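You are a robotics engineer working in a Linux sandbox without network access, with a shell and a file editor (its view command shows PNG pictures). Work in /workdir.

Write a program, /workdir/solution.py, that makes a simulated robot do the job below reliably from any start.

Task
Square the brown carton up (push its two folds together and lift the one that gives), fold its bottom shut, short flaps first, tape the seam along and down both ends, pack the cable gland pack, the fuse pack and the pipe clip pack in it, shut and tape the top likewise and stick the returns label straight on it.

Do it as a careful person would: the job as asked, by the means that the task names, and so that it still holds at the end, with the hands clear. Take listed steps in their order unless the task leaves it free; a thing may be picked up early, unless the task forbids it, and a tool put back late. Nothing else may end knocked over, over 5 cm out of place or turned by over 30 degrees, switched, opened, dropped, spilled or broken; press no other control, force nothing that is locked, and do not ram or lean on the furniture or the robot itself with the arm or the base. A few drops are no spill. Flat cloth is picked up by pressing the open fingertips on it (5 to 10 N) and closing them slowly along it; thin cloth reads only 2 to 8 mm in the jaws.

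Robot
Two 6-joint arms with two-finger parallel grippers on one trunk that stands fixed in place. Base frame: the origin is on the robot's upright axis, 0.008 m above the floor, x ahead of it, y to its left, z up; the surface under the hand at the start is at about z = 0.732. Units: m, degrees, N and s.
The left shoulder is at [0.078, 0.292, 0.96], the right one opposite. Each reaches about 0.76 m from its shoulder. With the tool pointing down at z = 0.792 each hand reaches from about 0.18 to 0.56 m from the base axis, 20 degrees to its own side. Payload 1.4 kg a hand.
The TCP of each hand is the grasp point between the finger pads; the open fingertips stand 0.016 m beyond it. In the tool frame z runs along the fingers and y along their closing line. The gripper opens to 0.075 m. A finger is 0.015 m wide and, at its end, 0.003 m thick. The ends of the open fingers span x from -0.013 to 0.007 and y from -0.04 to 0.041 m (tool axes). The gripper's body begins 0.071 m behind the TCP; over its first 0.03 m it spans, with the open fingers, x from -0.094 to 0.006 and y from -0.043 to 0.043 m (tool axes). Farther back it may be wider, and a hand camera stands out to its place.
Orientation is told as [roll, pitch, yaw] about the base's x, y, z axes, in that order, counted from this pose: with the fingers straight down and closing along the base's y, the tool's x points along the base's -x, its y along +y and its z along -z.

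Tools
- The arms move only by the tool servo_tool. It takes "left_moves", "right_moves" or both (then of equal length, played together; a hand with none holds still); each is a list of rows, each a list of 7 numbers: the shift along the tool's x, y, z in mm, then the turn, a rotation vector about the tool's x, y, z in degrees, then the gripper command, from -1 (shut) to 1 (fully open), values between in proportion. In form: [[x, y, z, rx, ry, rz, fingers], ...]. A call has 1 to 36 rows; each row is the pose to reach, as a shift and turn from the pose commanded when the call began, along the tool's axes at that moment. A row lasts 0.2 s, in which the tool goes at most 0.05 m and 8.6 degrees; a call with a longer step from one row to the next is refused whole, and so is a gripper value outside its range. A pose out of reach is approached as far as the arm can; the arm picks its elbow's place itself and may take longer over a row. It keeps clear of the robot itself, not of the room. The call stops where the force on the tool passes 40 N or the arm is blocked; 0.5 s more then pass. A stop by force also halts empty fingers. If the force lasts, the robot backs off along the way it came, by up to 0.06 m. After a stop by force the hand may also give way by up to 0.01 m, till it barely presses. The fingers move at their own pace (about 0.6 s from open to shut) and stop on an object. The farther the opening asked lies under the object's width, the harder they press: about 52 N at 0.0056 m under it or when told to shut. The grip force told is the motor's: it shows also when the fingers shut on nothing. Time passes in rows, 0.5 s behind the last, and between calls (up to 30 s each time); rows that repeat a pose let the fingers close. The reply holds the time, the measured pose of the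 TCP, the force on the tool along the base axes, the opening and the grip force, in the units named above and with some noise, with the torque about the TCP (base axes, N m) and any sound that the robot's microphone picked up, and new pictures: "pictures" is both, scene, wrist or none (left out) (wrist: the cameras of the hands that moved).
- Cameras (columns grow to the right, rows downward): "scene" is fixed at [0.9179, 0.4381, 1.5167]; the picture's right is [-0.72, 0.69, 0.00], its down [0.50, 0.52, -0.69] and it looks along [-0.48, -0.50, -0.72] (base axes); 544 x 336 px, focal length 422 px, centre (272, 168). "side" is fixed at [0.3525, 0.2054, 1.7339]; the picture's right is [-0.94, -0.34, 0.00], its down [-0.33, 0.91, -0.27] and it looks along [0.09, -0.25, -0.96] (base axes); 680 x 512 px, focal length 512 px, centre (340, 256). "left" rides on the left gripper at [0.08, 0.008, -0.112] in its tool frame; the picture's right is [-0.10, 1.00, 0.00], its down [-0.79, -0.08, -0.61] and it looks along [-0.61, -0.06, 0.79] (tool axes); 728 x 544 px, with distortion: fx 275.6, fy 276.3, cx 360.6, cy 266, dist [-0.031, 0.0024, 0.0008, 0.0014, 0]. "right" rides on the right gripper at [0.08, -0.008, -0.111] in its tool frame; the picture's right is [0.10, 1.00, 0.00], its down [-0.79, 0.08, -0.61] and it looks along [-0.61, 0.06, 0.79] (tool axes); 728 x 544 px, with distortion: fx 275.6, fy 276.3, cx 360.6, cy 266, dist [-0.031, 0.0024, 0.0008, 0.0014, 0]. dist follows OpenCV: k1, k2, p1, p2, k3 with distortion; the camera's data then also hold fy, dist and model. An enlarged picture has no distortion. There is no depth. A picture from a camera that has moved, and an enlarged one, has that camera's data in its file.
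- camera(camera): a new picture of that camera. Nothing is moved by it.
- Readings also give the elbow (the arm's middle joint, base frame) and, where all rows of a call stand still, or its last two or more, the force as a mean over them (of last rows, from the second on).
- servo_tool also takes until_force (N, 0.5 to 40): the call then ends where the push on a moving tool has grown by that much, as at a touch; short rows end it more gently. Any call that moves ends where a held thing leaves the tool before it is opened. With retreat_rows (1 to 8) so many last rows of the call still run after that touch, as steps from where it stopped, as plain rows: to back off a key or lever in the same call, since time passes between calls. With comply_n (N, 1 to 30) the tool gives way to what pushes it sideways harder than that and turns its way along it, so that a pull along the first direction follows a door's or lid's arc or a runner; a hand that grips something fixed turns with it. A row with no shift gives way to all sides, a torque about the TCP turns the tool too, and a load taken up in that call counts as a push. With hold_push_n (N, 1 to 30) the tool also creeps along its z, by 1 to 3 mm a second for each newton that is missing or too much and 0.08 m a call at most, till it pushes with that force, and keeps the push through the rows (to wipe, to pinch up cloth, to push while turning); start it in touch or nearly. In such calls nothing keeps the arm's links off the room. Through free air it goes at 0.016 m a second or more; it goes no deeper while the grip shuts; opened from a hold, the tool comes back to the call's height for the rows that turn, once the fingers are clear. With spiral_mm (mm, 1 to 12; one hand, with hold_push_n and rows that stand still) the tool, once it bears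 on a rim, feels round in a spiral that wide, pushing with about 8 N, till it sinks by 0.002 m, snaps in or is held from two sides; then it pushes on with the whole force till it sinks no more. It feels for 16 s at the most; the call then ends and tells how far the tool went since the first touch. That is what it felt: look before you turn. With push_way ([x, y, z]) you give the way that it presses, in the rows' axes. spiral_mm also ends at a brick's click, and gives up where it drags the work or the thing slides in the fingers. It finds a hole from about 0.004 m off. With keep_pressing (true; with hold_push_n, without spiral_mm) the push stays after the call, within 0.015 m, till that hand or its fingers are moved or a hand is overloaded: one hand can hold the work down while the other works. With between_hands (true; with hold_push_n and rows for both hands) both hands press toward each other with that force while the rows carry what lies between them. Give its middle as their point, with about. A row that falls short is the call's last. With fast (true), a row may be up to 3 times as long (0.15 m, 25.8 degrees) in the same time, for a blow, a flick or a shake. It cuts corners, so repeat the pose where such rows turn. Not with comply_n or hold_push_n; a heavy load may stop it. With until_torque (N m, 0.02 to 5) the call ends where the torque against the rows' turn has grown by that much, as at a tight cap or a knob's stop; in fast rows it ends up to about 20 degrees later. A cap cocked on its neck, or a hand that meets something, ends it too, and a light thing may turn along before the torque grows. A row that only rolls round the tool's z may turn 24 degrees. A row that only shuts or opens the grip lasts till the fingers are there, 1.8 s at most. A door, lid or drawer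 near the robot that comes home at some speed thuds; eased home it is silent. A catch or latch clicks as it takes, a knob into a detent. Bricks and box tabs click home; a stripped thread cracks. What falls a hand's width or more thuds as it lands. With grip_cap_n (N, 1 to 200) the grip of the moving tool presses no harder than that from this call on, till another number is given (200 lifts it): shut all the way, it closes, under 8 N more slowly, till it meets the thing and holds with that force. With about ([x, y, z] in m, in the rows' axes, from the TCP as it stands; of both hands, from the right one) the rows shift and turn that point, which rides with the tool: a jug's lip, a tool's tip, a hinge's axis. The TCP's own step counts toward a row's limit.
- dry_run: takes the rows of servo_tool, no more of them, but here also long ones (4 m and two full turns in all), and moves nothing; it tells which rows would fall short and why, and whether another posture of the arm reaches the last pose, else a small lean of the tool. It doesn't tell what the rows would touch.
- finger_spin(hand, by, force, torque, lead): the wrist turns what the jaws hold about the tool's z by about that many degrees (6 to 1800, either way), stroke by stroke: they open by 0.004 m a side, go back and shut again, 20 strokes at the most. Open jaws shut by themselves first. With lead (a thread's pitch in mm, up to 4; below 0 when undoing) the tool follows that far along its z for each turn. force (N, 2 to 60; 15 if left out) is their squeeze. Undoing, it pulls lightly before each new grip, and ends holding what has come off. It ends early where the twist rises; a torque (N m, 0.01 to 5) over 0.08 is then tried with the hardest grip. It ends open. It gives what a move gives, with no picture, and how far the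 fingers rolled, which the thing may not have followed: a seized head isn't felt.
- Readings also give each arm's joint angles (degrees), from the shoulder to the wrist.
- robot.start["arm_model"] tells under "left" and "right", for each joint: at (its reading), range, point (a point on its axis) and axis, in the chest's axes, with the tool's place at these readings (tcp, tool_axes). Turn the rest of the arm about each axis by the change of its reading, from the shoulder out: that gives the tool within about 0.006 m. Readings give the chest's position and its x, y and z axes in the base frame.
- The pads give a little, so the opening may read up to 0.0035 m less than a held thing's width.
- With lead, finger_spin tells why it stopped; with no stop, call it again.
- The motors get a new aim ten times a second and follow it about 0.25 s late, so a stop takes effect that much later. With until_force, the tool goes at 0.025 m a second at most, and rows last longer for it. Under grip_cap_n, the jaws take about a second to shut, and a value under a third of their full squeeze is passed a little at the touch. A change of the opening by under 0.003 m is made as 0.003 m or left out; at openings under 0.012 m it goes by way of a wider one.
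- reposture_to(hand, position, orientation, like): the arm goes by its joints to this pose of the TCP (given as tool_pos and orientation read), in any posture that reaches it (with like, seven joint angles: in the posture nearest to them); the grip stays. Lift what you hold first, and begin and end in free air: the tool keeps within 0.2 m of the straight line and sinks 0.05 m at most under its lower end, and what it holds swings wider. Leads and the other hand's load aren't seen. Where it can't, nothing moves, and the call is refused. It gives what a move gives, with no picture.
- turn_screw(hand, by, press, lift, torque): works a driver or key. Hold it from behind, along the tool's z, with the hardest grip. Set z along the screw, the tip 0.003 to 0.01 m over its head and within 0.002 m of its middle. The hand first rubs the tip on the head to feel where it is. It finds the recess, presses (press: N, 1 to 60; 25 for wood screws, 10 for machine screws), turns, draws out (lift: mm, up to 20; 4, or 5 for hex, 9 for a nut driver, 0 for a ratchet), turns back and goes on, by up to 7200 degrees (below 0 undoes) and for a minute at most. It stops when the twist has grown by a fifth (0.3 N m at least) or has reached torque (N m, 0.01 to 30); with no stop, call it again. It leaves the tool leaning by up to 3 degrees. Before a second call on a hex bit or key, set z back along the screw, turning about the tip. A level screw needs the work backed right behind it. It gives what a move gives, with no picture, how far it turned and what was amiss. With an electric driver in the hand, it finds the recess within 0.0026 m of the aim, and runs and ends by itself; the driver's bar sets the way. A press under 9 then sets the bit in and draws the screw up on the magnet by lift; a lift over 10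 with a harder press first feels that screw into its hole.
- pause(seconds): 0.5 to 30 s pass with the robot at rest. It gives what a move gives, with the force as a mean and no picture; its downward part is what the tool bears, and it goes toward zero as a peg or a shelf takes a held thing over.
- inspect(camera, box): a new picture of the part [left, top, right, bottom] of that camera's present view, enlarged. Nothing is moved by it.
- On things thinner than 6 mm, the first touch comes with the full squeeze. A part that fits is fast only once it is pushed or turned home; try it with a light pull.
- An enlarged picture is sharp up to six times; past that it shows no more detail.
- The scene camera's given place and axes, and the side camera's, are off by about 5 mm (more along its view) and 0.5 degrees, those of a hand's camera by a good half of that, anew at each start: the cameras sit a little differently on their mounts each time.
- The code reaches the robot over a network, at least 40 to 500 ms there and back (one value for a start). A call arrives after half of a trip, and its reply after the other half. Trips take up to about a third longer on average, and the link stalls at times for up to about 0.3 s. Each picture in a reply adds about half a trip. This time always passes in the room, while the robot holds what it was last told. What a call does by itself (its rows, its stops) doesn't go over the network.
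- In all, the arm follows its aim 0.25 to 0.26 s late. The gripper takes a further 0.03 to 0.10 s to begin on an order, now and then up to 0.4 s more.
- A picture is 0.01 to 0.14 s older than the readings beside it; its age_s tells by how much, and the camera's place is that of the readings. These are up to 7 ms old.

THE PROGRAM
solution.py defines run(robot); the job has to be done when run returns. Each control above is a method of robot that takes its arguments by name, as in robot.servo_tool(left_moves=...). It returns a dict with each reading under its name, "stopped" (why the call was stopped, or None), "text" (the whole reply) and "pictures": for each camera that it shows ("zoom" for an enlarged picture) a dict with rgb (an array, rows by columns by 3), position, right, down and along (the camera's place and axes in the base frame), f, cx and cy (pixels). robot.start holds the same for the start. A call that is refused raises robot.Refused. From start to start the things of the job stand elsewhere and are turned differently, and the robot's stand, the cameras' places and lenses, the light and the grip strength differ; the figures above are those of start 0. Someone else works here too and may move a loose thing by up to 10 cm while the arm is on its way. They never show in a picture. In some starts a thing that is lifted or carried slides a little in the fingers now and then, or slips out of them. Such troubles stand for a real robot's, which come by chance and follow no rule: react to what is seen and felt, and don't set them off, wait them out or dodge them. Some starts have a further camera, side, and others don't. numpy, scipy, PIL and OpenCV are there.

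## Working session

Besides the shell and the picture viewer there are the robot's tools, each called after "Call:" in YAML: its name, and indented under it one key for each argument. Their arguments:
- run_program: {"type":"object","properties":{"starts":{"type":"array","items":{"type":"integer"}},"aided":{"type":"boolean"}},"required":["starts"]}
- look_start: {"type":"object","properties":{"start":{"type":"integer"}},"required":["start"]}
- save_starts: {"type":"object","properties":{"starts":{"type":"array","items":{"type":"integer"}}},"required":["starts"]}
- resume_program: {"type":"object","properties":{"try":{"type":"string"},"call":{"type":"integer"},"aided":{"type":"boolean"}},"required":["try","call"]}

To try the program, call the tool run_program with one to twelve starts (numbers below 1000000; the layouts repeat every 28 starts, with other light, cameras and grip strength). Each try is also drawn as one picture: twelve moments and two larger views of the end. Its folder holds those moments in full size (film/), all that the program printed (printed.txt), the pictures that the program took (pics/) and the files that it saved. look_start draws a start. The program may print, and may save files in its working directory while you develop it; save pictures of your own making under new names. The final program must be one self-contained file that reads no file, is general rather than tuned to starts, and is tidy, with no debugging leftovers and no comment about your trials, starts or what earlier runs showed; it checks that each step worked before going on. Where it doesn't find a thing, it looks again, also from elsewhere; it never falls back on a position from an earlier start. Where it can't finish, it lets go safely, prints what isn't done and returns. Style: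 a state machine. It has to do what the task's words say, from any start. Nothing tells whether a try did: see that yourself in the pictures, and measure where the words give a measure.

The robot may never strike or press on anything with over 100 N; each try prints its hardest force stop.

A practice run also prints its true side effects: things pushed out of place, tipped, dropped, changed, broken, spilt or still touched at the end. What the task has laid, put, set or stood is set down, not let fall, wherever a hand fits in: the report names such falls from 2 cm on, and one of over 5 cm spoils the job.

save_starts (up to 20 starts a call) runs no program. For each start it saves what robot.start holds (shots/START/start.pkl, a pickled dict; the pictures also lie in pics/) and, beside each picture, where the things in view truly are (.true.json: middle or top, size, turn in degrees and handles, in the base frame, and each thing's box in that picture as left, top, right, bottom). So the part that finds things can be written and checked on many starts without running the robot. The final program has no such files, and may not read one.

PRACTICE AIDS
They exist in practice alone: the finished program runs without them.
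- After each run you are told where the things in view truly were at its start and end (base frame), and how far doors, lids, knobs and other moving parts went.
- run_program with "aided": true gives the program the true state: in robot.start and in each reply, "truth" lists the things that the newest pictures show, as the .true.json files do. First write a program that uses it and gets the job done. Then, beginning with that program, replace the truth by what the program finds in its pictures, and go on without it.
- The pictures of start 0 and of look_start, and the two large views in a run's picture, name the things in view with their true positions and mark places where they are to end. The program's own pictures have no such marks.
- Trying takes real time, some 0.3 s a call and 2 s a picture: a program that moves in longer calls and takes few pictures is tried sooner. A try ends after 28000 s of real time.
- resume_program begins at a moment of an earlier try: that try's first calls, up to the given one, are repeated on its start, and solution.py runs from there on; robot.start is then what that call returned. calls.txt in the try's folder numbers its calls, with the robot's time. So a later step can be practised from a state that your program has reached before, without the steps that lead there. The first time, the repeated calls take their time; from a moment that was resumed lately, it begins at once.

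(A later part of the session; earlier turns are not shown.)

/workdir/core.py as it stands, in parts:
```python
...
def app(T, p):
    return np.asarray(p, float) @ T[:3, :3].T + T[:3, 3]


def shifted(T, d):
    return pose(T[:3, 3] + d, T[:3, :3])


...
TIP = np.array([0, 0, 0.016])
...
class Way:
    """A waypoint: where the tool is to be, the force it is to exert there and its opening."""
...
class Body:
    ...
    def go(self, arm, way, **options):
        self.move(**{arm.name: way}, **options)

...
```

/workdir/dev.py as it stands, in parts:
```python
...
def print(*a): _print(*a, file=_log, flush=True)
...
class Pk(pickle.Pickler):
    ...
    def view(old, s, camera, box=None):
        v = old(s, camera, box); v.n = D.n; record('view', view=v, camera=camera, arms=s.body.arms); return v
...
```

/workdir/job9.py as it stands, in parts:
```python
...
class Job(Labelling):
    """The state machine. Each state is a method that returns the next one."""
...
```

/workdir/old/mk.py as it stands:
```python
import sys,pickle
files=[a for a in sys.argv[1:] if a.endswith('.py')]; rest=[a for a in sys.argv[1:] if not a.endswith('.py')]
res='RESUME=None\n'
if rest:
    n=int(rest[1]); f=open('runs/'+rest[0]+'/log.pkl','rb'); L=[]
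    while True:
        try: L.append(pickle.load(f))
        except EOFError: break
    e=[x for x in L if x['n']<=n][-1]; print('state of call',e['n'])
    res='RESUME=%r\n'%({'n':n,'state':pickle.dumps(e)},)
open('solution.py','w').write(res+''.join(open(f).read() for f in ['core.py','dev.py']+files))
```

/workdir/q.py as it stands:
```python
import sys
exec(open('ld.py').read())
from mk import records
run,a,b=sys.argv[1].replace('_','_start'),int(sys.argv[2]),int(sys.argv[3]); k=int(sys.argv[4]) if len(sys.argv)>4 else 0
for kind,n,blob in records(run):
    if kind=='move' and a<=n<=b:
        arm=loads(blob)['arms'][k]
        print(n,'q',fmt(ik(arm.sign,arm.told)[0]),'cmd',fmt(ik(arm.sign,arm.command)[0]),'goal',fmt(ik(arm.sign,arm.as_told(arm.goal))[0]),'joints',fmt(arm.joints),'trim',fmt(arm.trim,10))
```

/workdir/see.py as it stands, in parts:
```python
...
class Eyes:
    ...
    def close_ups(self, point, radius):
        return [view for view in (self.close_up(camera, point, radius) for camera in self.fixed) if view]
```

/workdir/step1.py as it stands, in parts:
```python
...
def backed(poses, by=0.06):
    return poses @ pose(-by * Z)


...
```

View /workdir/runs/158_start447/film.png

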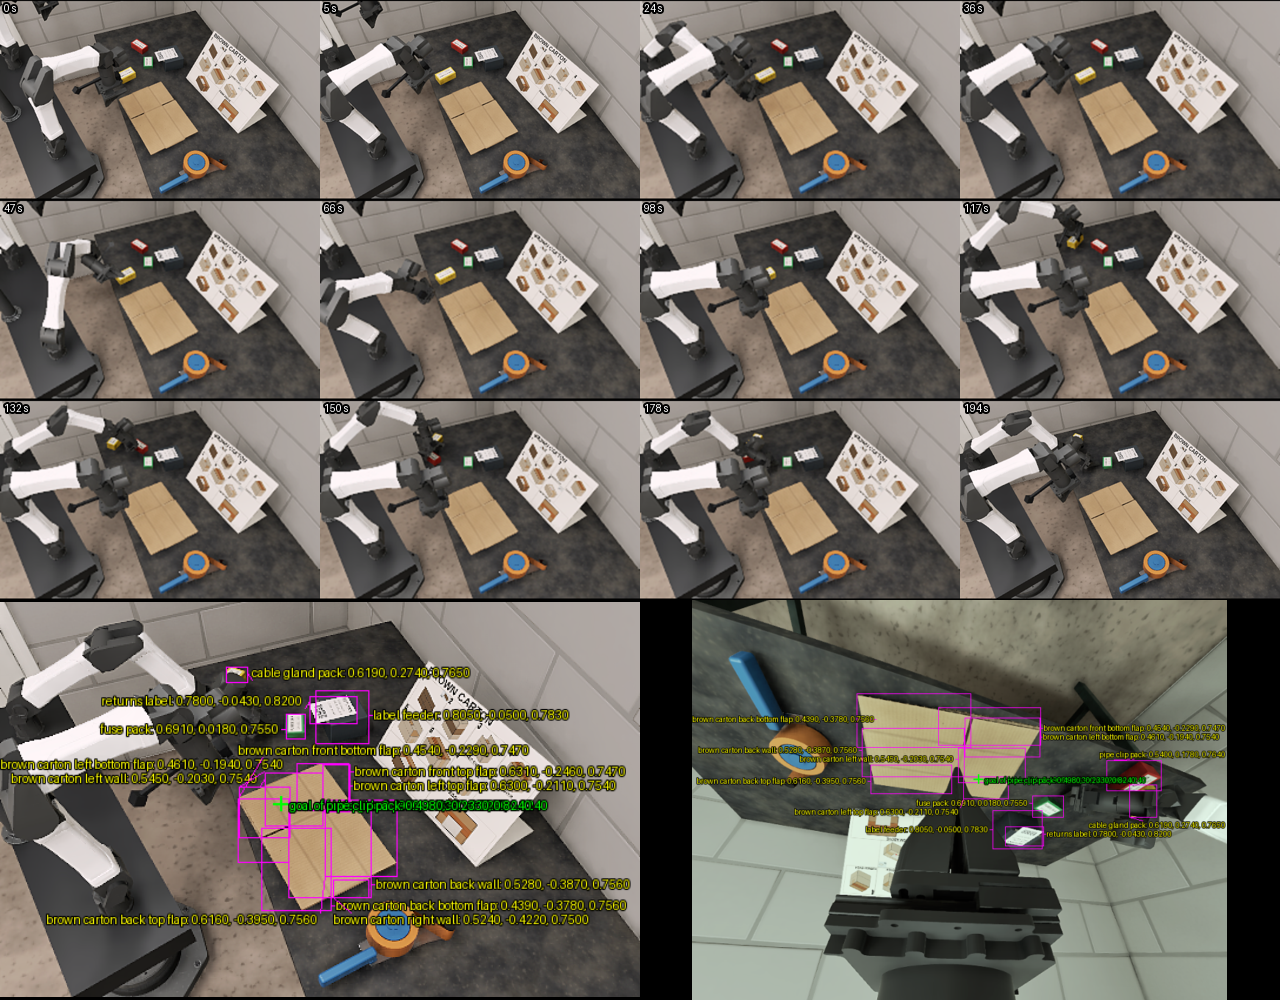

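```bash
cd /workdir && python3 q.py 158_447 106 124 0; grep -a STOP runs/158_start447/log.txt | head -2 | cut -c1-900; sed -n 1,456p core.py
```

```text
106 q 3,-10,99,76,94,0 cmd 3,-10,99,76,94,0 goal 3,-10,99,76,93,-0 joints 3,-10,0,99,76,94,0 trim 0,-0,-0,-0,0,-0
107 q 26,67,57,6,83,-91 cmd 27,68,56,5,83,-92 goal 27,68,56,6,83,-91 joints 26,67,0,57,6,83,-91 trim 0,-0,-0,-0,0,-0
109 q 26,67,57,6,83,-91 cmd 27,68,56,5,83,-92 goal 27,68,56,6,83,-91 joints 26,67,0,57,6,83,-91 trim 0,-0,-0,-0,0,-0
110 q 27,72,56,3,83,-91 cmd 27,75,57,9,82,-90 goal 27,72,56,2,83,-91 joints 27,72,0,56,3,83,-91 trim 0,-0,-0,-0,0,-0
113 q 25,63,83,-19,78,-86 cmd 25,63,83,-19,78,-86 goal 25,63,83,-19,78,-86 joints 25,63,0,83,-19,78,-86 trim 0,0,0,0,0,0
115 q 25,63,83,-19,78,-86 cmd 25,63,83,-19,78,-86 goal 25,63,83,-19,78,-86 joints 25,63,0,83,-19,78,-86 trim 0,0,0,0,0,0
116 q 25,63,83,-19,78,-86 cmd 25,63,83,-19,78,-86 goal 25,63,83,-19,78,-86 joints 25,63,0,82,-19,78,-86 trim 0,0,0,0,0,0
119 q 25,63,84,-24,75,-84 cmd 25,63,84,-24,75,-84 goal 25,63,84,-24,75,-84 joints 25,63,0,84,-24,76,-84 trim 0,0,0,0,0,0
121 q 25,63,84,-24,75,-83 cmd 25,63,84,-24,75,-84 goal 25,63,84,-24,75,-84 joints 25,63,0,84,-24,75,-83 trim 0,0,0,0,0,0
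122 q 25,63,84,-24,76,-83 cmd 25,63,84,-24,75,-84 goal 25,63,84,-24,75,-84 joints 25,63,0,84,-24,75,-83 trim 0,0,0,0,0,0
!STOP 111 stopped in row 9 (left hand): the force on the tool passed its limit at 54 N (the readings are from after the stop); the commanded pose is now the mea
!STOP 117 stopped in row 3 (left hand): the force on the tool passed its limit at 48 N (the readings are from after the stop); the commanded pose is now the mea
"""Squares a carton up, folds and tapes its bottom, packs it, folds and tapes its top and labels it.

The job is a state machine (class Job, at the end). Each state moves, then checks by sight or feel that it has
worked, and raises a Setback if not. Before it come the geometry, the soft arms, the planning of hand poses,
the fitting of shapes to pictures and the plans for each step. Units are metres, degrees and newtons.
"""
import re
from collections import Counter, namedtuple
from contextlib import suppress
from copy import copy
from itertools import cycle, product

import cv2
import numpy as np
from scipy.optimize import least_squares
from scipy.spatial.distance import cdist
from scipy.spatial.transform import Rotation

X, Y, Z = np.eye(3)
DOWN = np.diag([-1.0, 1.0, -1.0])


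class Setback(Exception):
    """A step did not come out as it should."""


# ---------------------------------------------------------------- geometry

def unit(v):
    v = np.asarray(v, float)
    return v / np.linalg.norm(v)


def cross(a, b):
    a, b = np.asarray(a, float), np.asarray(b, float)
    return a[..., [1, 2, 0]] * b[..., [2, 0, 1]] - a[..., [2, 0, 1]] * b[..., [1, 2, 0]]


def sin(deg):
    return np.sin(np.radians(deg))


def cos(deg):
    return np.cos(np.radians(deg))


def wrap(deg, period=360):
    return (deg + period / 2) % period - period / 2


def heading(v):
    return np.degrees(np.arctan2(v[1], v[0]))


def rot(axis, deg):
    x, y, z = unit(axis)
    K = np.array([[0, -z, y], [z, 0, -x], [-y, x, 0]])
    return np.eye(3) + sin(deg) * K + (1 - cos(deg)) * K @ K


def rotvec(R):
    return Rotation.from_matrix(R).as_rotvec(degrees=True)


def rpy(roll, pitch, yaw):
    return rot(Z, yaw) @ rot(Y, pitch) @ rot(X, roll) @ DOWN


def aim(z, x=None, y=None):
    """Axes whose z is given and whose x (or y) lies as near as it can to the one given."""
    z = unit(z)
    x = unit(cross(cross(z, x) if y is None else y, z))
    return np.column_stack([x, cross(z, x), z])


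def pose(p=(0, 0, 0), R=None):
    T = np.eye(4)
    T[:3, 3] = p
    if R is not None:
        T[:3, :3] = R
    return T


def inv(T):
    return pose(-T[:3, :3].T @ T[:3, 3], T[:3, :3].T)


def app(T, p):
    return np.asarray(p, float) @ T[:3, :3].T + T[:3, 3]


def shifted(T, d):
    return pose(T[:3, 3] + d, T[:3, :3])


def turned(T, point, axis, deg):
    R = rot(axis, deg)
    return pose(point - R @ point, R) @ T


def apart(A, B):
    """Distance and angle between two poses."""
    c = (np.trace(A[:3, :3].T @ B[:3, :3]) - 1) / 2
    return np.linalg.norm(A[:3, 3] - B[:3, 3]), np.degrees(np.arccos(np.clip(c, -1, 1)))


def blend(A, B, t):
    w = rotvec(A[:3, :3].T @ B[:3, :3])
    R = A[:3, :3] @ Rotation.from_rotvec(w * t, degrees=True).as_matrix()
    return pose(A[:3, 3] * (1 - t) + B[:3, 3] * t, R)


# ---------------------------------------------------------------- the arms

JOINT_LOW = np.array([-148, -88, 2, -88, 2, -118.0])
JOINT_HIGH = np.array([173, 118, 175, 88, 178, 118.0])
STIFFNESS = np.array([80, 80, 80, 10, 10, 10.0])        # N m per radian
DEAD_BAND = np.array([0.1, 0.6, 0.5, 0.6, 0.4, 0.3])    # degrees by which friction holds a joint back
LEAST_BEND = 12                                         # an elbow that is stretched straight may lock
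MOST_TRIM = np.array([2, 2, 2, 7, 7, 7])
UPPER_ARM, FOREARM, WRIST_LINK, ELBOW_OFFSET = 0.264, 0.2522, 0.074, np.radians(13.76)
WRIST = np.array([-0.0441, 0, -0.1664])                 # in tool axes
TIP = np.array([0, 0, 0.016])
OPEN = 0.075


def dot(a, b):
    return (a * b).sum(-1)


def ik(sign, T, least_bend=0):
    """Joint angles of the left (+1) or right (-1) arm for tool poses, and the reach left over."""
    x, z = T[..., :3, 0], T[..., :3, 2]
    W = T[..., :3, 3] + T[..., :3, :3] @ WRIST - [0.06, 0.3 * sign, 0.96]
    az = np.arctan2(W[..., 1], W[..., 0])
    out = np.multiply.outer(np.cos(az), X) + np.multiply.outer(np.sin(az), Y)
    phi = np.arctan2(dot(z, out), z[..., 2]) % (2 * np.pi)
    r = dot(W, out) - 0.02 - WRIST_LINK * np.sin(phi)
    h = W[..., 2] - WRIST_LINK * np.cos(phi)
    span = np.hypot(r, h)
    bend = np.arccos(np.clip((span ** 2 - UPPER_ARM ** 2 - FOREARM ** 2) / (2 * UPPER_ARM * FOREARM), -1, cos(least_bend)))
    q2 = np.arctan2(r, h) - np.arctan2(FOREARM * np.sin(bend), UPPER_ARM + FOREARM * np.cos(bend))
    q3 = bend + ELBOW_OFFSET
    q5 = np.pi / 2 + sign * np.arcsin(np.clip(cross(out, z)[..., 2], -1, 1))
    a5 = -np.cos(phi)[..., None] * out + np.multiply.outer(np.sin(phi), Z)
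    q6 = sign * np.arctan2(dot(cross(a5, x), z), -dot(a5, x))
    return np.degrees(np.stack([-sign * az, q2, q3, phi - q2 - q3, q5, q6], -1)), UPPER_ARM + FOREARM - span


def fk(sign, q):
    """Tool poses for joint angles, with a point on and the direction of each joint's axis."""
    q = np.moveaxis(np.radians(q), -1, 0)[..., None]
    out = np.cos(q[0]) * X - sign * np.sin(q[0]) * Y
    side = cross(Z, out)

    def lean(a):
        return np.sin(a) * out + np.cos(a) * Z

    base = np.array([0.06, 0.3 * sign, 0.96]) + 0 * out
    shoulder = base + 0.02 * out
    elbow = shoulder + UPPER_ARM * lean(q[1])
    cuff = elbow + FOREARM * lean(q[1] + q[2] - ELBOW_OFFSET)
    phi = q[1] + q[2] + q[3]
    wrist = cuff + WRIST_LINK * lean(phi)
    a5 = lean(phi - np.pi / 2)
    z = np.sin(q[4]) * lean(phi) - sign * np.cos(q[4]) * side
    x = sign * np.sin(q[5]) * cross(z, a5) - np.cos(q[5]) * a5
    T = np.zeros(x.shape[:-1] + (4, 4))
    T[..., :3, :] = np.stack([x, cross(z, x), z, wrist - WRIST[0] * x - WRIST[2] * z], -1)
    T[..., 3, 3] = 1
    return (T, np.stack([base, shoulder, elbow, cuff, wrist, wrist], -2),
            np.stack([0 * out - sign * Z, side, side, side, sign * a5, -sign * z], -2))


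# Balls (x, y, z, radius; millimetres, tool axes) that enclose one finger and the rest of the hand.
FINGER_BALLS = np.array([(1, 1, 12, 5), (-3, 2, 0, 8), (-3, 4, -16, 9), (-18, 4, -18, 9), (-6, 10, -34, 12),
                         (-30, 10, -36, 12), (-8, 13, -55, 14), (-33, 13, -55, 14), (-58, 13, -55, 14),
                         (-83, 13, -60, 14)]) / 1000
HAND_BALLS = np.array([(x, y, -75, 18) for x in (-9, -44, -79) for y in (-30, 0, 30)]
                      + [(-44, 0, z, 34) for z in (-105, -135, -165, -190)]
                      + [(x, 0, -122, 10) for x in (0, 20, 40, 60)] + [(87, 0, -122, 17), (-83, 0, -100, 20)]) / 1000


class Block:
    """An oriented box that the arms keep clear of."""

    def __init__(self, T, size, middle=(0, 0, 0)):
        self.T, self.half = T @ pose(middle), np.asarray(size, float) / 2

    def distance(self, points):
        d = np.abs((points - self.T[:3, 3]) @ self.T[:3, :3]) - self.half
        return np.linalg.norm(np.maximum(d, 0), axis=-1) + np.minimum(d.max(-1), 0)


class Balls:
    """Balls (x, y, z, radius) that an arm keeps clear of."""

    def __init__(self, balls):
        self.balls = balls

    def distance(self, points):
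        parts = np.array_split(points.reshape(-1, 3), 1 + points.size // 15000)
        return np.concatenate([(cdist(part, self.balls[:, :3]) - self.balls[:, 3]).min(1) for part in parts]).reshape(points.shape[:-1])


TRUNK = [Block(pose((0.0, 0, 0.78)), (0.33, 0.86, 0.18)), Block(pose((-0.03, 0, 1.3)), (0.08, 0.08, 1.0)),
         Block(pose((0.06, 0.3, 0.9)), (0.13, 0.13, 0.2)), Block(pose((0.06, -0.3, 0.9)), (0.13, 0.13, 0.2))]


class Way:
    """A waypoint: where the tool is to be, the force it is to exert there and its opening."""

    def __init__(self, T, force=(0, 0, 0), gap=None):
        self.T, self.force, self.gap = T, np.asarray(force, float), gap


class Arm:
    """One soft arm. Its joints and its foot lie a little off what is told of them, and commands lead
    the wanted pose by what load and friction take away."""

    def __init__(self, name, reply):
        self.name, self.sign = name, 1 if name == 'left' else -1
        self.offset, self.shift = np.zeros(6), np.zeros(3)
        self.read(reply)
        self.order, self.adrift = self.gap, False
        self.carry()
        self.halted()

    def read(self, reply):
        self.told = pose(reply[self.name + '_tool_pos'], rpy(*reply[self.name + '_orientation']))
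        self.T = self.truly(self.told)
        self.q = ik(self.sign, self.T)[0]
        self.gap, self.joints = reply[self.name + '_finger_gap'], reply[self.name + '_joint angles']

    def truly(self, told):
        return shifted(fk(self.sign, ik(self.sign, told)[0] + self.offset)[0], self.shift)

    def as_told(self, T):
        return fk(self.sign, ik(self.sign, shifted(T, -self.shift))[0] - self.offset)[0]

    def calibrate(self, offset, shift):
        goal, self.offset, self.shift = self.as_told(self.goal), offset, shift
        self.T, self.goal = self.truly(self.told), self.truly(goal)
        self.q = ik(self.sign, self.T)[0]

    def leeway(self, T):
        """How far poses are inside the arm's limits, in degrees or millimetres of reach."""
        q, slack = ik(self.sign, pose(-self.shift) @ T)
        return np.minimum(np.minimum(q - self.offset - JOINT_LOW, JOINT_HIGH + self.offset - q).min(-1), slack * 1000 - 3)

    def halted(self):
        self.command, self.goal = self.told, self.T
        self.force, self.lead, self.trim = np.zeros(3), np.zeros(6), np.zeros(6)

    def carry(self, weight=0.0, middle=TIP, contact=TIP, balls=()):
        """Tells the arm what it holds: its weight, middle, working point and shape, in tool axes."""
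        self.weight, self.middle, self.contact, self.load = weight, middle, contact, np.reshape(balls, (-1, 4))

    def balls(self, q, gap=None):
        """The balls that enclose the arm and its load at these joint angles."""
        finger = FINGER_BALLS + [0, (self.gap if gap is None else gap) / 2, 0, 0]
        local = np.vstack([finger, finger * [1, -1, 1, 1], HAND_BALLS, self.load])
        T, joints, axes = fk(self.sign, q)
        hand = np.swapaxes(T[..., :3, :3] @ local[:, :3].T, -1, -2) + T[..., None, :3, 3]
        elbow, cuff, wrist = joints[..., 2, :], joints[..., 3, :], joints[..., 4, :]
        crook = elbow + 0.24 * cross(cuff - elbow, axes[..., 2, :])
        links = [wrist + d * self.sign * axes[..., 4, :] for d in (0.035, 0.065)]
        links += [cuff + t * (crook - cuff) for t in np.linspace(0, 1, 6)] + [elbow]
        middles = np.concatenate([hand, np.stack(links, -2)], -2)
        radii = np.concatenate([local[:, 3], [0.046, 0.046, 0.046, 0.048, 0.052, 0.06, 0.068, 0.068, 0.06]])
        return np.concatenate([middles, np.broadcast_to(radii[:, None], middles.shape[:-1] + (1,))], -1)

    def clearance(self, q, obstacles, gap=None):
        balls = self.balls(q, gap)
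        return np.min([(o.distance(balls[..., :3]) - balls[..., 3]).min(-1) for o in obstacles], 0)

    def route(self, T, obstacles, other, gap, margin=0.025):
        """Poses that lead the arm to T past the obstacles and the other arm when joined in joint space, or None.
        The robot itself judges its arms as they are commanded."""
        obstacles, judged = obstacles + [Balls(other.balls(other.q))], TRUNK + [Balls(other.balls(ik(other.sign, other.command)[0]))]

        def clearance(q):
            return np.minimum(self.clearance(q, obstacles, gap), self.clearance(q - self.offset, judged, gap))

        ends = np.array([ik(self.sign, self.goal)[0], ik(self.sign, T)[0]])
        room = np.minimum(clearance(ends) - 0.003, margin)

        def free(a, b):
            q = np.linspace(a, b, int(np.abs(b - a).max() / 2.5) + 2)
            need = np.minimum((room + 0.0006 * np.abs(q[:, None] - ends).max(-1)).min(1), margin)
            return (clearance(q) >= need).all()

        if free(*ends):
            return [T]
        rng = np.random.default_rng(0)
        trees, weight = ([[ends[0]]], [[ends[1]]]), np.array([1, 1, 0.8, 0.5, 0.4, 0.2])
        for i in range(1500):
            spread = (8 + i / 15) / np.sqrt(weight)
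            q = np.clip(rng.normal(ends[0] + rng.random() * (ends[1] - ends[0]), spread), JOINT_LOW + 8, JOINT_HIGH - 8)
            if q[2] < 25 or np.abs(ik(self.sign, fk(self.sign, q)[0])[0] - q).max() > 1 or not free(q, q):
                continue
            joined = []
            for tree in trees:
                near = sorted(tree, key=lambda path: np.linalg.norm((path[-1] - q) * weight))[:3]
                path = next((path for path in near if free(path[-1], q)), None)
                if path is not None:
                    tree.append(path + [q])
                    joined.append(path)
            if len(joined) == 2:
                path, at, poses = joined[0] + [q] + joined[1][::-1], 0, []
                while at < len(path) - 1:
                    at = next(k for k in range(len(path) - 1, at, -1) if k == at + 1 or free(path[at], path[k]))
                    poses.append(fk(self.sign, path[at])[0])
                return poses
        return None

    def levers(self, q, point):
        """Motion of a point of the tool per radian of each joint."""
        T, points, axes = fk(self.sign, q)
        return cross(axes, (T[..., :3, :] @ [*point, 1])[..., None, :] - points)

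    def pressing(self, poses, force):
        """Where the tool is commanded to when its fingertips exert a force in these poses."""
        q = ik(self.sign, poses)[0]
        return fk(self.sign, q + np.degrees(self.levers(q, TIP) @ force / STIFFNESS))[0]

    def step(self, T, force):
        """Moves the goal on to T and returns the command that brings the tool there."""
        q = ik(self.sign, T)[0]
        change = q - ik(self.sign, self.goal)[0]
        self.lead = np.clip(self.lead + change / 0.4, -1, 1)
        self.trim = self.trim * np.exp(-np.abs(change).max() / 25)
        self.goal, self.force = T, force
        torque = self.levers(q, self.contact) @ force + self.levers(q, self.middle) @ (self.weight * Z)
        return self.limited(self.as_told(fk(self.sign, q + np.degrees(torque / STIFFNESS) + self.lead * DEAD_BAND + self.trim)[0]))

    def limited(self, command):
        return fk(self.sign, np.clip(ik(self.sign, command, LEAST_BEND)[0], JOINT_LOW - 2, JOINT_HIGH + 2))[0]

    def error(self):
        """Where the contact point is, less where it is meant to be."""
        return app(self.T, self.contact) - app(self.goal, self.contact)

    def correct(self, blocked=()):
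        """Works the remaining error into the next command, except along blocked directions."""
        goal = shifted(self.goal, sum((d * (d @ self.error()) for d in blocked), np.zeros(3)))
        miss = ik(self.sign, goal)[0] - self.q
        off = np.abs(miss) > 0.12
        self.trim = np.clip(self.trim + 0.8 * miss * off, -MOST_TRIM, MOST_TRIM)
        self.lead = np.where(off & (miss * self.lead < 0), 0.5 * np.sign(miss), self.lead)

    def resistance(self, direction):
        """The force that the contact point meets along a direction, reckoned from how far it lags."""
        levers = self.levers(self.q, self.contact)
        give = levers.T / STIFFNESS @ levers @ direction
        return self.force @ direction - give @ self.error() / (give @ give)

    def push(self):
        """The force that the contact point exerts, reckoned from how far the joints are bent."""
        torque = STIFFNESS * np.radians(ik(self.sign, self.command)[0] - ik(self.sign, self.told)[0])
        torque -= self.levers(self.q, self.middle) @ (self.weight * Z)
        trust = 1 / (STIFFNESS * (DEAD_BAND + 0.1))
        return np.linalg.lstsq(self.levers(self.q, self.contact) * trust[:, None], torque * trust, rcond=None)[0]


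class Body:
    """Both arms."""

    def __init__(self, robot):
        self.robot, self.heard, self.trail = robot, '', []
        self.left, self.right = self.arms = Arm('left', robot.start), Arm('right', robot.start)

    def take(self, reply):
        for arm in self.arms:
            arm.read(reply)
        self.heard += ' '.join(re.findall('heard: (.*)', reply['text']))
        return reply

    def move(self, left=None, right=None, speed=0.2, rest=0, by_joints=False, **options):
        """Leads the arms through waypoints together."""
        ways = {}
        for arm, way in ((self.left, left), (self.right, right)):
            if way is not None:
                ways[arm] = [w if isinstance(w, Way) else Way(w) for w in (way if isinstance(way, list) else [way])]
        rows = []
        for i in range(max(map(len, ways.values()))):
            legs = {arm: (Way(arm.goal, arm.force, arm.order), way[min(i, len(way) - 1)]) for arm, way in ways.items()}
            count = max(self.rows_for(arm, a.T, b.T, speed, by_joints) for arm, (a, b) in legs.items())
            self.trail.append({arm: None if by_joints else Way(arm.goal, gap=arm.order) for arm in ways})
            for t in np.arange(1, count + 1) / count:
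                rows.append({})
                for arm, (a, b) in legs.items():
                    if by_joints:
                        T = fk(arm.sign, (1 - t) * ik(arm.sign, a.T)[0] + t * ik(arm.sign, b.T)[0])[0]
                    else:
                        T = blend(a.T, b.T, t)
                    arm.order = a.gap if b.gap is None else b.gap if by_joints else (1 - t) * a.gap + t * b.gap
                    rows[-1][arm] = arm.step(T, (1 - t) * a.force + t * b.force), arm.order
        self.play(rows + rows[-1:] * rest, options)

    @staticmethod
    def rows_for(arm, A, B, speed, by_joints):
        length, angle = apart(A, B)
        if by_joints:
            angle = max(angle, np.abs(ik(arm.sign, A)[0] - ik(arm.sign, B)[0]).max())
        return max(1, int(np.ceil(max(length / (0.2 * speed), angle / min(8.3, 3 + 25 * speed)))))

    def play(self, rows, options):
        """Sends rows of commands. A stop makes both arms slack, so one that only holds still is told its command
        again. Something that slides out of a hand which carries nothing is no reason to stop."""
        moving, through, self.heard, patience = list(rows[0]), True, '', len(rows) + 2
        while rows:
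            batch, last = [], {arm: arm.command for arm in rows[0]}
            for row in rows:
                parts = max(self.rows_for(arm, last[arm], T, 0.24, False) for arm, (T, _) in row.items())
                batch += [{arm: (blend(last[arm], T, (k + 1) / parts), gap) for arm, (T, gap) in row.items()}
                          for k in range(parts)]
                last = {arm: T for arm, (T, _) in row.items()}
            moves = {}
            for arm in last:
                steps = [(inv(arm.command) @ row[arm][0], row[arm][1]) for row in batch[:36]]
                moves[arm.name + '_moves'] = [
                    [*(1000 * D[:3, 3]).tolist(), *rotvec(D[:3, :3]).tolist(), min(1.0, float(2 * gap / OPEN - 1))]
                    for D, gap in steps]
                arm.command = batch[:36][-1][arm][0]
            resting = {arm: arm.told for arm in self.arms if arm not in last}
            reply = self.take(self.robot.servo_tool(**moves, **options))
            stop, rows = reply['stopped'], batch[36:]
            if stop:
                still = {arm: (arm.command, arm.order) for arm in self.arms if arm not in moving and through and patience}
                for arm in self.arms:
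                    arm.command, arm.adrift = resting.get(arm, arm.told), True
                through &= 'left the tool' in stop and not any(arm.weight and arm.name + ' hand' in stop for arm in self.arms)
                rows, patience = [still] * bool(still), patience - 1
                if through and patience > 0:
                    rows = [{**still, **row} for row in batch[int(re.search(r'\d+|$', stop).group() or 36):] or batch[-1:]]
            elif 'out of reach' in reply['text']:
                for arm in last:
                    arm.halted()
                    self.anchor(arm)
                raise Setback('an arm has fallen short')
        if not through:
            for arm in moving:
                arm.halted()
            raise Setback('an arm has been stopped')

    def clear(self, *arms):
        """Notes that these arms are in free air."""
        self.trail.append(dict.fromkeys(arms))

    def go(self, arm, way, **options):
        self.move(**{arm.name: way}, **options)

    def other(self, arm):
        return self.right if arm is self.left else self.left
```

```bash
cd /workdir && python3 q.py 158_447 78 81 0; sed -n 1,100p plan.py; sed -n 1,135p room.py
```

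```text
78 q 18,67,47,24,94,-90 cmd 18,68,47,24,94,-90 goal 18,67,47,25,94,-90 joints 18,67,0,47,24,94,-90 trim -0,0,-0,0,-0,0
79 q 18,70,50,20,93,-90 cmd 18,73,51,26,93,-89 goal 18,70,49,21,94,-90 joints 18,70,0,50,20,94,-90 trim -0,0,-0,0,-0,0
80 q 25,36,117,-12,98,-84 cmd 26,38,119,-4,96,-82 goal 25,36,116,-13,98,-84 joints 25,36,0,117,-12,98,-84 trim -0,0,-0,0,-0,0
81 q 25,29,118,-7,99,-84 cmd 26,29,117,-7,99,-84 goal 25,29,118,-8,99,-84 joints 25,29,0,118,-8,99,-84 trim -0,0,-0,0,-0,0


# ---------------------------------------------------------------- choosing how to hold the tool

ATTITUDES = np.array([rot(Z, az) @ rot(Y, -lean) @ rot(Z, spin - az) @ DOWN for lean in range(0, 91, 10)
                      for az in np.linspace(0, 360, max(1, round(36 * sin(lean))), endpoint=False)
                      for spin in range(0, 360, 15)])


def at(points, R, contact=TIP):
    """Tool poses, one for each attitude and point, that bring the contact to the points."""
    points = np.reshape(points, (-1, 3))
    T = np.zeros(R.shape[:-2] + (len(points), 4, 4))
    T[..., :3, :3] = R[..., None, :, :]
    T[..., :3, 3] = points - (R @ contact)[..., None, :]
    T[..., 3, 3] = 1
    return T


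class Options:
    """Sequences of poses by which an arm could do a step, rated by how well they keep from the arm's
    limits and from the obstacles, which are given for each pose. The fingers' ends may touch things."""

    def __init__(self, arm, poses, obstacles, gaps=0.0, cost=0.0, most=400, touch=True):
        poses = np.asarray(poses)
        free = arm.leeway(poses).min(1)
        cost = cost + 3 * np.exp(-free.clip(0) / 7)
        order = np.array([k for k in np.argsort(cost) if free[k] > 3], int)
        if len(order) > most:
            order = order[(np.linspace(0, 1, most) ** 2 * (len(order) - most)).astype(int) + np.arange(most)]
        if not len(order):
            raise Setback('the %s arm cannot reach' % arm.name)
        q = ik(arm.sign, poses[order])[0]
        balls = np.stack([arm.balls(q[:, k], g) for k, g in enumerate(np.broadcast_to(gaps, q.shape[1]))], 1)
        rest = np.delete(balls, [0, 1, 10, 11], -2) if touch else balls
        wanted = np.linalg.norm(rest[0, 0, :, :3] - app(poses[order[0], 0], TIP), axis=-1)
        wanted = np.clip(0.3 * wanted, 0.005 if touch else 0.02, 0.03)
        room = np.min([(o.distance(rest[:, k, :, :3]) - rest[:, k, :, 3]) / wanted
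                       for k, some in enumerate(obstacles) for o in some + TRUNK], (0, 2))
        fits = room > -0.1
        if not fits.any():
            raise Setback('the %s arm has no room' % arm.name)
        self.poses, self.balls = poses[order][fits], balls[fits]
        self.cost = (cost[order] + 3 * np.exp(-3 * room))[fits]
        self.rating = np.full(len(poses), np.inf)
        self.rating[order[fits]] = self.cost

    def beside(self, balls):
        """The costs with the other arm's balls, given for each pose, in the way."""
        room = np.min([(Balls(theirs).distance(mine[..., :3]) - mine[..., 3]).min(1)
                       for mine, theirs in zip(np.swapaxes(self.balls, 0, 1), cycle(balls))], 0)
        return self.cost + 4 * np.exp(-room / 0.015), room

    def best(self, balls=None):
        cost, room = (self.cost, np.ones(len(self.cost))) if balls is None else self.beside(balls)
        k = cost.argmin()
        if room[k] < 0.004:
            raise Setback('the arms would be in each other\'s way')
        return Plan(self.poses[k], self.balls[k], cost[k])


Plan = namedtuple('Plan', 'poses balls cost')


def together(a, b):
    """The best plans for two arms that go through their poses side by side."""
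    found = []
    for i in {0, a.beside(b.balls[b.cost.argmin()])[0].argmin()}:
        for _ in range(2):
            j = b.beside(a.balls[i])[0].argmin()
            cost = a.beside(b.balls[j])[0]
            i = cost.argmin()
        found.append((cost[i] + b.cost[j], j))
    j = min(found)[1]
    return a.best(b.balls[j]), Plan(b.poses[j], b.balls[j], b.cost[j])


def leaning(toward, within):
    """The attitudes whose fingers point within an angle of a direction, and a cost for how far they are off it."""
    along = ATTITUDES[:, :, 2] @ unit(toward)
    return ATTITUDES[along > cos(within)], 1 - along[along > cos(within)]


def gripping(toward, within):
    """Those of them in which the fingertips grip a face in that direction. Their edge on the camera's side is slippery."""
    R, off = leaning(toward, within)
    x, _, z = (toward @ R).T
    grips = (x < 0.55 * z) & (x > -0.8 * z)
    return R[grips], off[grips]


# ---------------------------------------------------------------- the carton

LENGTH, WIDTH, FLAP, BOARD, SLOT = 0.22, 0.15, 0.075, 0.004, 0.006
FLAT, OPENED, SHUT = 2, (0, 0, 0, 0), (90, 90, 90, 90)      # angles: of the corners at first, and of the flaps


def cuboid(size, middle=(0, 0, 0)):
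    return np.array([(x, y, z) for x in (-0.5, 0.5) for y in (-0.5, 0.5) for z in (-0.5, 0.5)]) * size + middle



# ---------------------------------------------------------------- the things on the table

def disc(radius, middle):
    return np.array([(radius * cos(a), radius * sin(a), 0) for a in range(0, 360, 18)]) + middle


class Thing:
    """Something that stands on the table: the pieces of it that show a colour, the box that encloses it,
    and the stretch of table and the turns in which it is looked for."""

    def __init__(self, name, colour, pieces, size, middle, region, yaws, load=None):
        self.name, self.colour, self.pieces, self.region, self.yaws = name, colour, pieces, region, yaws
        self.size, self.middle, self.load = np.array(size), np.array([*middle, size[2] / 2]), load
        self.T = self.held = self.holder = None
        self.fallen = False

    def burden(self, arm, held):
        """Tells an arm that it holds the thing, with the tool at this pose in the thing's frame."""
        H, load, self.holder = inv(held), self.load, arm.name
        arm.carry(load.weight, app(H, load.middle), app(H, load.contact), np.column_stack([app(H, load.balls[:, :3]), load.balls[:, 3]]))
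        return arm

    def find_hold(self, view, tool, held):
        """Between the jaws the thing can have slid. Returns the tool's pose in its frame, or None if it is not made out.
        Nothing can be told while its main piece is hidden by the hand or right under the lens."""
        def shape(x):
            return [app(tool @ inv(held @ pose(x[:3], rot(Z, x[3]))), piece) for piece in self.pieces]

        if self.fallen or (app(inv(held), self.pieces[0].mean(0))[::2] < [-0.05, -0.025]).any():
            return held
        x, share = max((fit([view], shape, self.colour, (along, 0, out, 0), (0.02, 0.004, 0.02, 3), (0.016, 0.008, 0.004, 0.003))
                        for along, out in ((0, 0), (0.02, 0), (-0.02, 0), (0, -0.02))), key=lambda found: found[1])
        return held @ pose(x[:3] * [1, 0, 1]) if share > 0.5 else None

    def block(self, T=None):
        return Block(self.T if T is None else T, self.size, self.middle)

    def refine(self, views, z, guess, play=0.003):
        """Fits the thing to the views, with some play in its height. That counts in full only if more than one piece is seen."""
        x, share = fit(views, lambda x: [app(place(x, x[3]), piece) for piece in self.pieces], self.colour, [*guess, z], (0.02, 0.02, 10, play))
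        T = place(x, x[3])
        seen = sorted(sum(len(view.edges([app(T, piece)], self.colour, 0.004)[0]) for view in views) for piece in self.pieces)
        return share * min(1, seen[-2:][0] / 15), T

    def candidates(self, views, z, region):
        corners = np.concatenate(self.pieces)
        extent = np.sqrt(np.ptp(corners[:, 0]) * np.ptp(corners[:, 1]))
        step = 0.02 if extent > 0.2 else 0.008
        spots = patches(views, self.colour, *region, z + min(0.08, 0.9 * corners[:, 2].max()), extent)
        radius = 5 * step + np.linalg.norm(self.middle[:2]) * 1.5
        return sorted((search(views, self.pieces, self.colour, np.array([*spot[:2], z]), radius, step, self.yaws)
                       for spot in spots), key=lambda found: -found[0])

    def find(self, views, z, enough=0.55):
        """Looks for the thing where it was last, then anywhere. Returns whether it was found."""
        if self.fallen:
            return (len(views) > 2 and self.find_fallen(views, z, self.postures())
                    or len(views) > 4 and self.find_fallen(views, z, self.propped()))
        tries = []
        if self.T is not None:
            tries.append(self.refine(views, z, spot_of(self.T)))
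        if not tries or tries[0][0] < 0.8:
            tries += [self.refine(views, z, x) for _, x in self.candidates(views, z, self.region)[:1]]
        share, T = max(tries, key=lambda found: found[0], default=(0, None))
        if share > enough:
            self.T = pose((*T[:2, 3], z), T[:3, :3])
        return share > enough

    def postures(self):
        """The ways in which the thing can rest on the table."""
        return [pose(-(self.pieces[0] @ R[2]).min() * Z, R) for R in (rot(X, 0), rot(X, 90), rot(Y, 90))]

    def propped(self):
        """The rarer ways in which it can lean on something."""
        return []

    def agreement(self, views, T):
        """How well whatever else shows of the thing suits a pose. Unless it lies as it did, it is found by its last piece alone."""
        return 1

    def find_fallen(self, views, z, postures):
        found = []
        for posture in postures:
            part, pieces = copy(self), self.pieces if posture[2, 2] > 0.5 else self.pieces[-1:]
            posture = shifted(posture, app(posture, pieces[0].mean(0)) * [-1, -1, 0])
            part.pieces, part.yaws = [app(posture, piece) for piece in pieces], range(0, 180 * len(pieces), 10)
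            for (_, x), turn in product(part.candidates(views, z, WHOLE_TABLE), (0, 180)):
                share, T = part.refine(views, z, x + turn * Z, 0.005)
                T = place(spot_of(T), z) @ posture
                found.append((share * self.agreement(views, T) * (0.7 + 0.3 * len(pieces)), T))
        score, T = max(found, key=lambda one: one[0], default=(0, None))
        if score > 0.4:
            self.T = T
        return score > 0.4


def ajar(corner):
    """The pieces of the carton as it opens, in the frame of the flat one."""
    return carton_pieces(pose((0.075 * (cos(corner) - 1), 0, BOARD + 0.075 * sin(corner)), rot(X, 90)), corner=corner)


class Blank(Thing):
    """The carton before it is squared. An attempt at that may leave it ajar."""
    corner = FLAT

    def gauge(self, views):
        def shape(x):
            return [app(place(x, self.T[2, 3]), piece) for piece in ajar(x[3])]

        x, share = max((fit(views, shape, self.colour, [*spot_of(self.T), corner], (0.02, 0.02, 10, 15), (0.03, 0.015, 0.006, 0.004))
                        for corner in (FLAT, 25, 50, 80)), key=lambda found: found[1])
        if share > 0.55:
            self.T, self.corner = place(x, self.T[2, 3]), FLAT if x[3] < 8 else x[3]
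            self.pieces, self.size[2] = ajar(self.corner), 2 * BOARD + WIDTH * sin(self.corner)
            self.middle[2] = self.size[2] / 2


def on_edge(turn, height=0.061):
    return pose(height * Z, rot(X, -90) @ rot(Z, turn))


class Gun(Thing):
    """The tape gun also rests on its hub, or on edge in three ways. Its roll and hub tell these apart."""

    def postures(self):
        return [pose(), pose(0.047 * Z, rot(X, 180)), on_edge(-22), on_edge(51, 0.059), on_edge(187, 0.053)]

    def propped(self):
        return [on_edge(turn) for turn in range(-15, 45, 4)]

    def agreement(self, views, T):
        hits = []
        for view in views:
```

```bash
cd /workdir && cat mk.py; sed -n '/^def run/,$p' dev.py; cat t5.py; grep -n "pack" room.py | head; grep -h -A3 "travel [lr].*\$" runs/157_start419/log.txt | grep -B1 -A3 " slide [lr] [^|]*$" | cut -c1-110 | head -40
```

```text
"""mk.py [until=state,..] [try state[#k]] [as=state] [extra.py ..] | final"""
import sys,pickle,glob,re
def source():
    s=''.join(open(f).read() for f in ['core.py','plan.py','see.py','room.py']+sorted(glob.glob('step?.py'))+sorted(glob.glob('job?.py')))
    return s.replace('STEPS',re.findall(r'^class (\w+)',s.split('class Job(')[0],re.M)[-1])
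def records(run):
    f=open('runs/'+run+'/log.pkl','rb')
    while True:
        try: yield pickle.load(f)
        except EOFError: return
if __name__=='__main__':
    A=sys.argv[1:]
    if A==['final']: open('solution.py','w').write(source()); sys.exit()
    kw=dict(a.split('=') for a in A if '=' in a); rest=[a for a in A if '=' not in a and not a.endswith('.py')]; res=None
    if rest:
        ns=[int(l.split()[1]) for l in open('runs/%s/log.txt'%rest[0]) if l.startswith('= ') and l.split()[2]==rest[1].split('#')[0]]
        n=ns[int((rest[1]+'#0').split('#')[1])]; res={'n':n,'state':[b for k,m,b in records(rest[0]) if k=='state' and m==n and rest[1].split('#')[0].encode() in b][0],'as':kw.get('as')}; print('resume',rest[0],n)
        if 'at' in kw: res['n']=int(kw['at']); res['arms']=[b for k,m,b in records(rest[0]) if k=='move' and m<=res['n']][-1]
    open('solution.py','w').write(source()+'\nRESUME=%r\nUNTIL=%r\n'%(res,kw.get('until','').split(','))+''.join(open(f).read() for f in ['dev.py']+[a for a in A if a.endswith('.py')]))
def run(robot):
    global _log, _pk
    _log, _pk = open('log.txt', 'w'), open('log.pkl', 'wb'); hooks(); robot = Counted(robot)
    if RESUME:
        e = loads(RESUME['state'], robot); job, state, D.n, D.truth = e['job'], RESUME.get('as') or e['state'], RESUME['n'], e['truth']; upgrade(job.room); job.carton and job.carton.__dict__.setdefault('sprung', False); [a.__dict__.setdefault('adrift', False) for a in job.body.arms]
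    else: job, state = Job(robot), 'survey'
    if RESUME and 'arms' in RESUME:
        for a, b in zip(job.body.arms, loads(RESUME['arms'], robot)['arms']): a.__dict__.update(b.__dict__)
    job.__dict__.setdefault('torn', False); job.setbacks = Counter(); job.__dict__.setdefault('done', {'pack the ' + p.name for p in job.__dict__.get('packed', [])}); job.body.__dict__.setdefault('trail', [dict.fromkeys(job.body.arms)]); D.job = job; job.body.take(robot.start)
    try: job.run(getattr(job, state))
    except Setback: pass
    except Exception: print('!CRASH', traceback.format_exc())
    print('= end', D.n, '%.0fs' % (time.time() - D.t0), carton_text())
exec(open('ld.py').read())
import os
J={}
for d in sorted(glob.glob('runs/1[34][0-9]_start*'))[::-1]:
    L=int(d.split('start')[1])%28
    if L in J or not os.path.exists(d+'/log.pkl') or ' take_pack ' not in open(d+'/log.txt').read() or ' arrange ' not in open(d+'/log.txt').read(): continue
    S=[loads(b) for k,n,b in mk.records(d[5:]) if k=='state']
    a,t=([e['job'] for e in S if e['state']==s][0] for s in('arrange','take_pack'))
    J[L]=dumps((upgrade(a.room),upgrade(t.room),t.carton.B,t.work))
pickle.dump(J,open('rooms.pkl','wb')); print(sorted(J))
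163:def pack_load(size):
182:        self.packs = [Thing(name, colour, [cuboid(size, (0, 0, size[2] / 2))], size, (0, 0), LEFT_PART, range(0, 180, 12), pack_load(size))
183:                      for name, colour, size in (('cable gland pack', 'yellow', (0.1, 0.054, 0.04)),
184:                                                 ('pipe clip pack', 'red', (0.095, 0.05, 0.038)),
185:                                                 ('fuse pack', 'green', (0.078, 0.054, 0.02)))]
193:        loose = [thing for thing in [self.gun] + self.packs if thing not in without and thing.T is not None and thing.held is None]
311:    def unpack(x):
330:        poses, placed = unpack(x)[2:]
334:        found = [match(shot.view, unpack(x)[3], reaches) for shot in shots]
336:        for shot, T in zip(shots, unpack(x)[2]):
  76 travel l 722,154,806 e 1,2,3 F -0,-0,0 g 0 # wall 2  
  77 slide l 694,158,731 e -27,6,-42 F 1,-0,-4 g 0 # wall 2  
  78 slide l 501,170,735 e -40,13,-39 F -3,-0,1 g 0 # wall 2  
  79 slide l 498,172,773 e -3,3,-2 F -2,-0,2 g 0 # wall 2  
  80 travel l 304,297,1023 e -3,-3,1 F -0,0,3 g 0 # wall 2  
  81 travel l 454,199,893 e 2,2,2 F 0,-1,-2 g 0 # wall 2  
~ 84 pipe clip pack True 3 share 0.75 ('798,94', 104) ('797,95,760', 104.0)
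--
  86 travel l 793,123,805 e 2,1,2 F 2,-1,-1 g 0 # wall 2  @535,-312,747 y-95 t0 
  87 slide l 789,122,767 e -2,0,-6 F 4,-1,-7 g 0 # wall 2  @535,-312,747 y-95 t0 
  88 slide l 624,200,770 e -3,3,-4 F -4,1,-5 g 0 # wall 2  @535,-312,747 y-95 t0 
  89 slide l 623,200,807 e -2,0,-2 F -3,0,1 g 0 # wall 2  @535,-312,747 y-95 t0 
  90 travel l 307,299,1024 e -1,-1,2 F -1,1,2 g 0 # wall 2  @535,-312,747 y-95 t0 
  91 travel l 521,208,873 e 4,-0,1 F 1,-1,-1 g 0 # wall 2  @535,-312,747 y-95 t0 
~ 94 pipe clip pack True 3 share 0.96 ('643,171', 120) ('643,172,760', 120.0)
--
  120 travel l 698,18,787 e 1,3,1 F -0,-0,1 g 0 # wall 2  @535,-312,747 y-95 t0 
  121 slide l 695,17,751 e -2,2,-5 F 0,-0,-5 g 0 # wall 2  @535,-312,747 y-95 t0 
  122 slide l 506,53,735 e -14,8,-20 F -6,1,-2 g 0 # wall 2  @535,-312,747 y-95 t0 
  123 slide l 505,55,774 e -1,2,-2 F -2,1,2 g 0 # wall 2  @535,-312,747 y-95 t0 
  124 travel l 305,299,1025 e -2,-1,3 F -0,-0,1 g 0 # wall 2  @535,-312,747 y-95 t0 
  125 travel l 433,95,891 e -1,1,0 F 0,-0,-0 g 0 # wall 2  @535,-312,747 y-95 t0 
~ 128 fuse pack False 3 share 0.47 False ('658,37,768', 58.0)
--
  147 travel l 678,22,789 e 2,1,3 F 0,-1,-1 g 0 # wall 2  @535,-312,747 y-95 t0 
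  148 slide l 682,17,767 e 6,-5,12 F 2,-1,-8 g 0 # wall 2  @535,-312,747 y-95 t0 
  149 slide l 504,88,752 e -4,4,-3 F -6,2,-3 g 0 # wall 2  @535,-312,747 y-95 t0 
  150 slide l 500,94,788 e -4,5,-4 F -1,-0,1 g 0 # wall 2  @535,-312,747 y-95 t0 
  151 travel l 306,301,1023 e -2,1,1 F -0,0,2 g 0 # wall 2  @535,-312,747 y-95 t0 
  152 travel l 423,131,892 e 0,-3,1 F 1,-0,-2 g 0 # wall 2  @535,-312,747 y-95 t0 
~ 156 fuse pack True 4 share 0.85 ('510,98', 27) ('511,99,751', 26.0)
```

```bash
cd /workdir && cat > x1.py <<'E'
def probe(s):
    b,a=s.body,s.left
    def shot():
        s.eyes.close_ups(app(a.T,TIP),0.09); s.eyes.view('left')
    shot()
    for name,way in (('back',lambda:backed(a.T,0.04)),('up',lambda:shifted(a.T,0.04*Z)),('open',lambda:Way(a.T,gap=0.03)),('up',lambda:shifted(a.T,0.06*Z))):
        try: b.go(a,way(),speed=0.05,rest=3)
        except Setback as e: print(name,e)
        print(name,app(a.T,TIP),a.gap)
        if app(a.T,TIP)[2]>0.76: break
    shot()
Job.probe=probe
E
python3 mk.py 158_start447 arrange as=probe at=113 x1.py
```

```text
resume 158_start447 52
```

Call:
resume_program:
  try: "158_start447"
  call: 113
  aided: true

```text
start 447: the program ran to its end; ended at 179 s after 0 calls; force stops 1, the hardest at 54 N; side effects: packing bench is still touched; picture: runs/159_start447/film.png
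truly, at the start (base frame, m): brown carton middle [0.542, -0.238, 0.747], turned -95.0 degrees; cable gland pack middle [0.532, -0.008, 0.765], turned -179.0 degrees; brown carton inside top [0.498, -0.233, 0.824], turned -95.0 degrees; fuse pack middle [0.696, 0.016, 0.755], turned 58.0 degrees; pipe clip pack middle [0.721, 0.153, 0.764], turned 104.0 degrees; returns label middle [0.78, -0.043, 0.82], turned -106.0 degrees; brown carton front bottom flap middle [0.454, -0.229, 0.747], turned to 0.0 degrees (shut 90.0, open 0.0); brown carton left bottom flap middle [0.461, -0.194, 0.754], turned to 0.0 degrees (shut 90.0, open 0.0); brown carton back bottom flap middle [0.439, -0.378, 0.756], turned to 0.0 degrees (shut 90.0, open 0.0); brown carton left wall middle [0.545, -0.203, 0.754], turned to 2.0 degrees (shut 90.0, open 0.0); brown carton back wall middle [0.528, -0.387, 0.756], turned to 178.0 degrees (shut 90.0, open 0.0); brown carton right wall middle [0.524, -0.422, 0.75], turned to 2.0 degrees (shut 90.0, open 0.0); brown carton left top flap middle [0.63, -0.211, 0.754], turned to 0.0 degrees (shut 90.0, open 0.0); brown carton front top flap middle [0.631, -0.246, 0.747], turned to 0.0 degrees (shut 90.0, open 0.0); brown carton back top flap middle [0.616, -0.395, 0.756], turned to 0.0 degrees (shut 90.0, open 0.0)
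truly, at the end (base frame, m): brown carton middle [0.542, -0.238, 0.747], turned -95.0 degrees; cable gland pack middle [0.619, 0.274, 0.765], turned -150.0 degrees; brown carton inside top [0.498, -0.233, 0.824], turned -95.0 degrees; fuse pack middle [0.691, 0.018, 0.755], turned 58.0 degrees; pipe clip pack middle [0.54, 0.178, 0.764], turned 165.0 degrees; returns label middle [0.78, -0.043, 0.82], turned -106.0 degrees; label feeder middle [0.805, -0.05, 0.783], turned -106.0 degrees; brown carton left top flap middle [0.63, -0.211, 0.754], turned to 0.0 degrees (shut 90.0, open 0.0); brown carton left wall middle [0.545, -0.203, 0.754], turned to 2.0 degrees (shut 90.0, open 0.0); brown carton front top flap middle [0.631, -0.246, 0.747], turned to 0.0 degrees (shut 90.0, open 0.0); brown carton left bottom flap middle [0.461, -0.194, 0.754], turned to 0.0 degrees (shut 90.0, open 0.0); brown carton back bottom flap middle [0.439, -0.378, 0.756], turned to 0.0 degrees (shut 90.0, open 0.0); brown carton front bottom flap middle [0.454, -0.229, 0.747], turned to 0.0 degrees (shut 90.0, open 0.0); brown carton back wall middle [0.528, -0.387, 0.756], turned to 178.0 degrees (shut 90.0, open 0.0); brown carton right wall middle [0.524, -0.422, 0.75], turned to 2.0 degrees (shut 90.0, open 0.0); blue tape gun middle [0.486, -0.641, 0.774], turned -6.0 degrees
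truly, parts that move: brown carton front bottom flap turns from 90 (shut) to 0 (open) degrees: 0 at the start, 0 to 0 on the way, 0 at the end; brown carton left bottom flap turns from 90 (shut) to 0 (open) degrees: 0 at the start, 0 to 0 on the way, 0 at the end; brown carton back bottom flap turns from 90 (shut) to 0 (open) degrees: 0 at the start, 0 to 0 on the way, 0 at the end; brown carton left wall turns from 90 (shut) to 0 (open) degrees: 2 at the start, 2 to 2 on the way, 2 at the end; brown carton back wall turns from 90 (shut) to 0 (open) degrees: 178 at the start, 178 to 178 on the way, 178 at the end; brown carton right wall turns from 90 (shut) to 0 (open) degrees: 2 at the start, 2 to 2 on the way, 2 at the end; brown carton left top flap turns from 90 (shut) to 0 (open) degrees: 0 at the start, 0 to 0 on the way, 0 at the end; brown carton front top flap turns from 90 (shut) to 0 (open) degrees: 0 at the start, 0 to 0 on the way, 0 at the end
```

```bash
cd /workdir && tail -8 runs/159_start447/log.txt | cut -c1-200; echo "STAGES.append(('probe',))" >> x1.py; python3 mk.py 158_start447 arrange as=probe at=113 x1.py
```

```text
  File "solution.py", line 2878, in run
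    try: job.run(getattr(job, state))
         ~~~~~~~^^^^^^^^^^^^^^^^^^^^^
  File "solution.py", line 2667, in run
    first = next(stage[0] for stage in STAGES if name in stage)
StopIteration

= end 113 95s wall 2  @535,-312,752 y-95 t0
resume 158_start447 52
```

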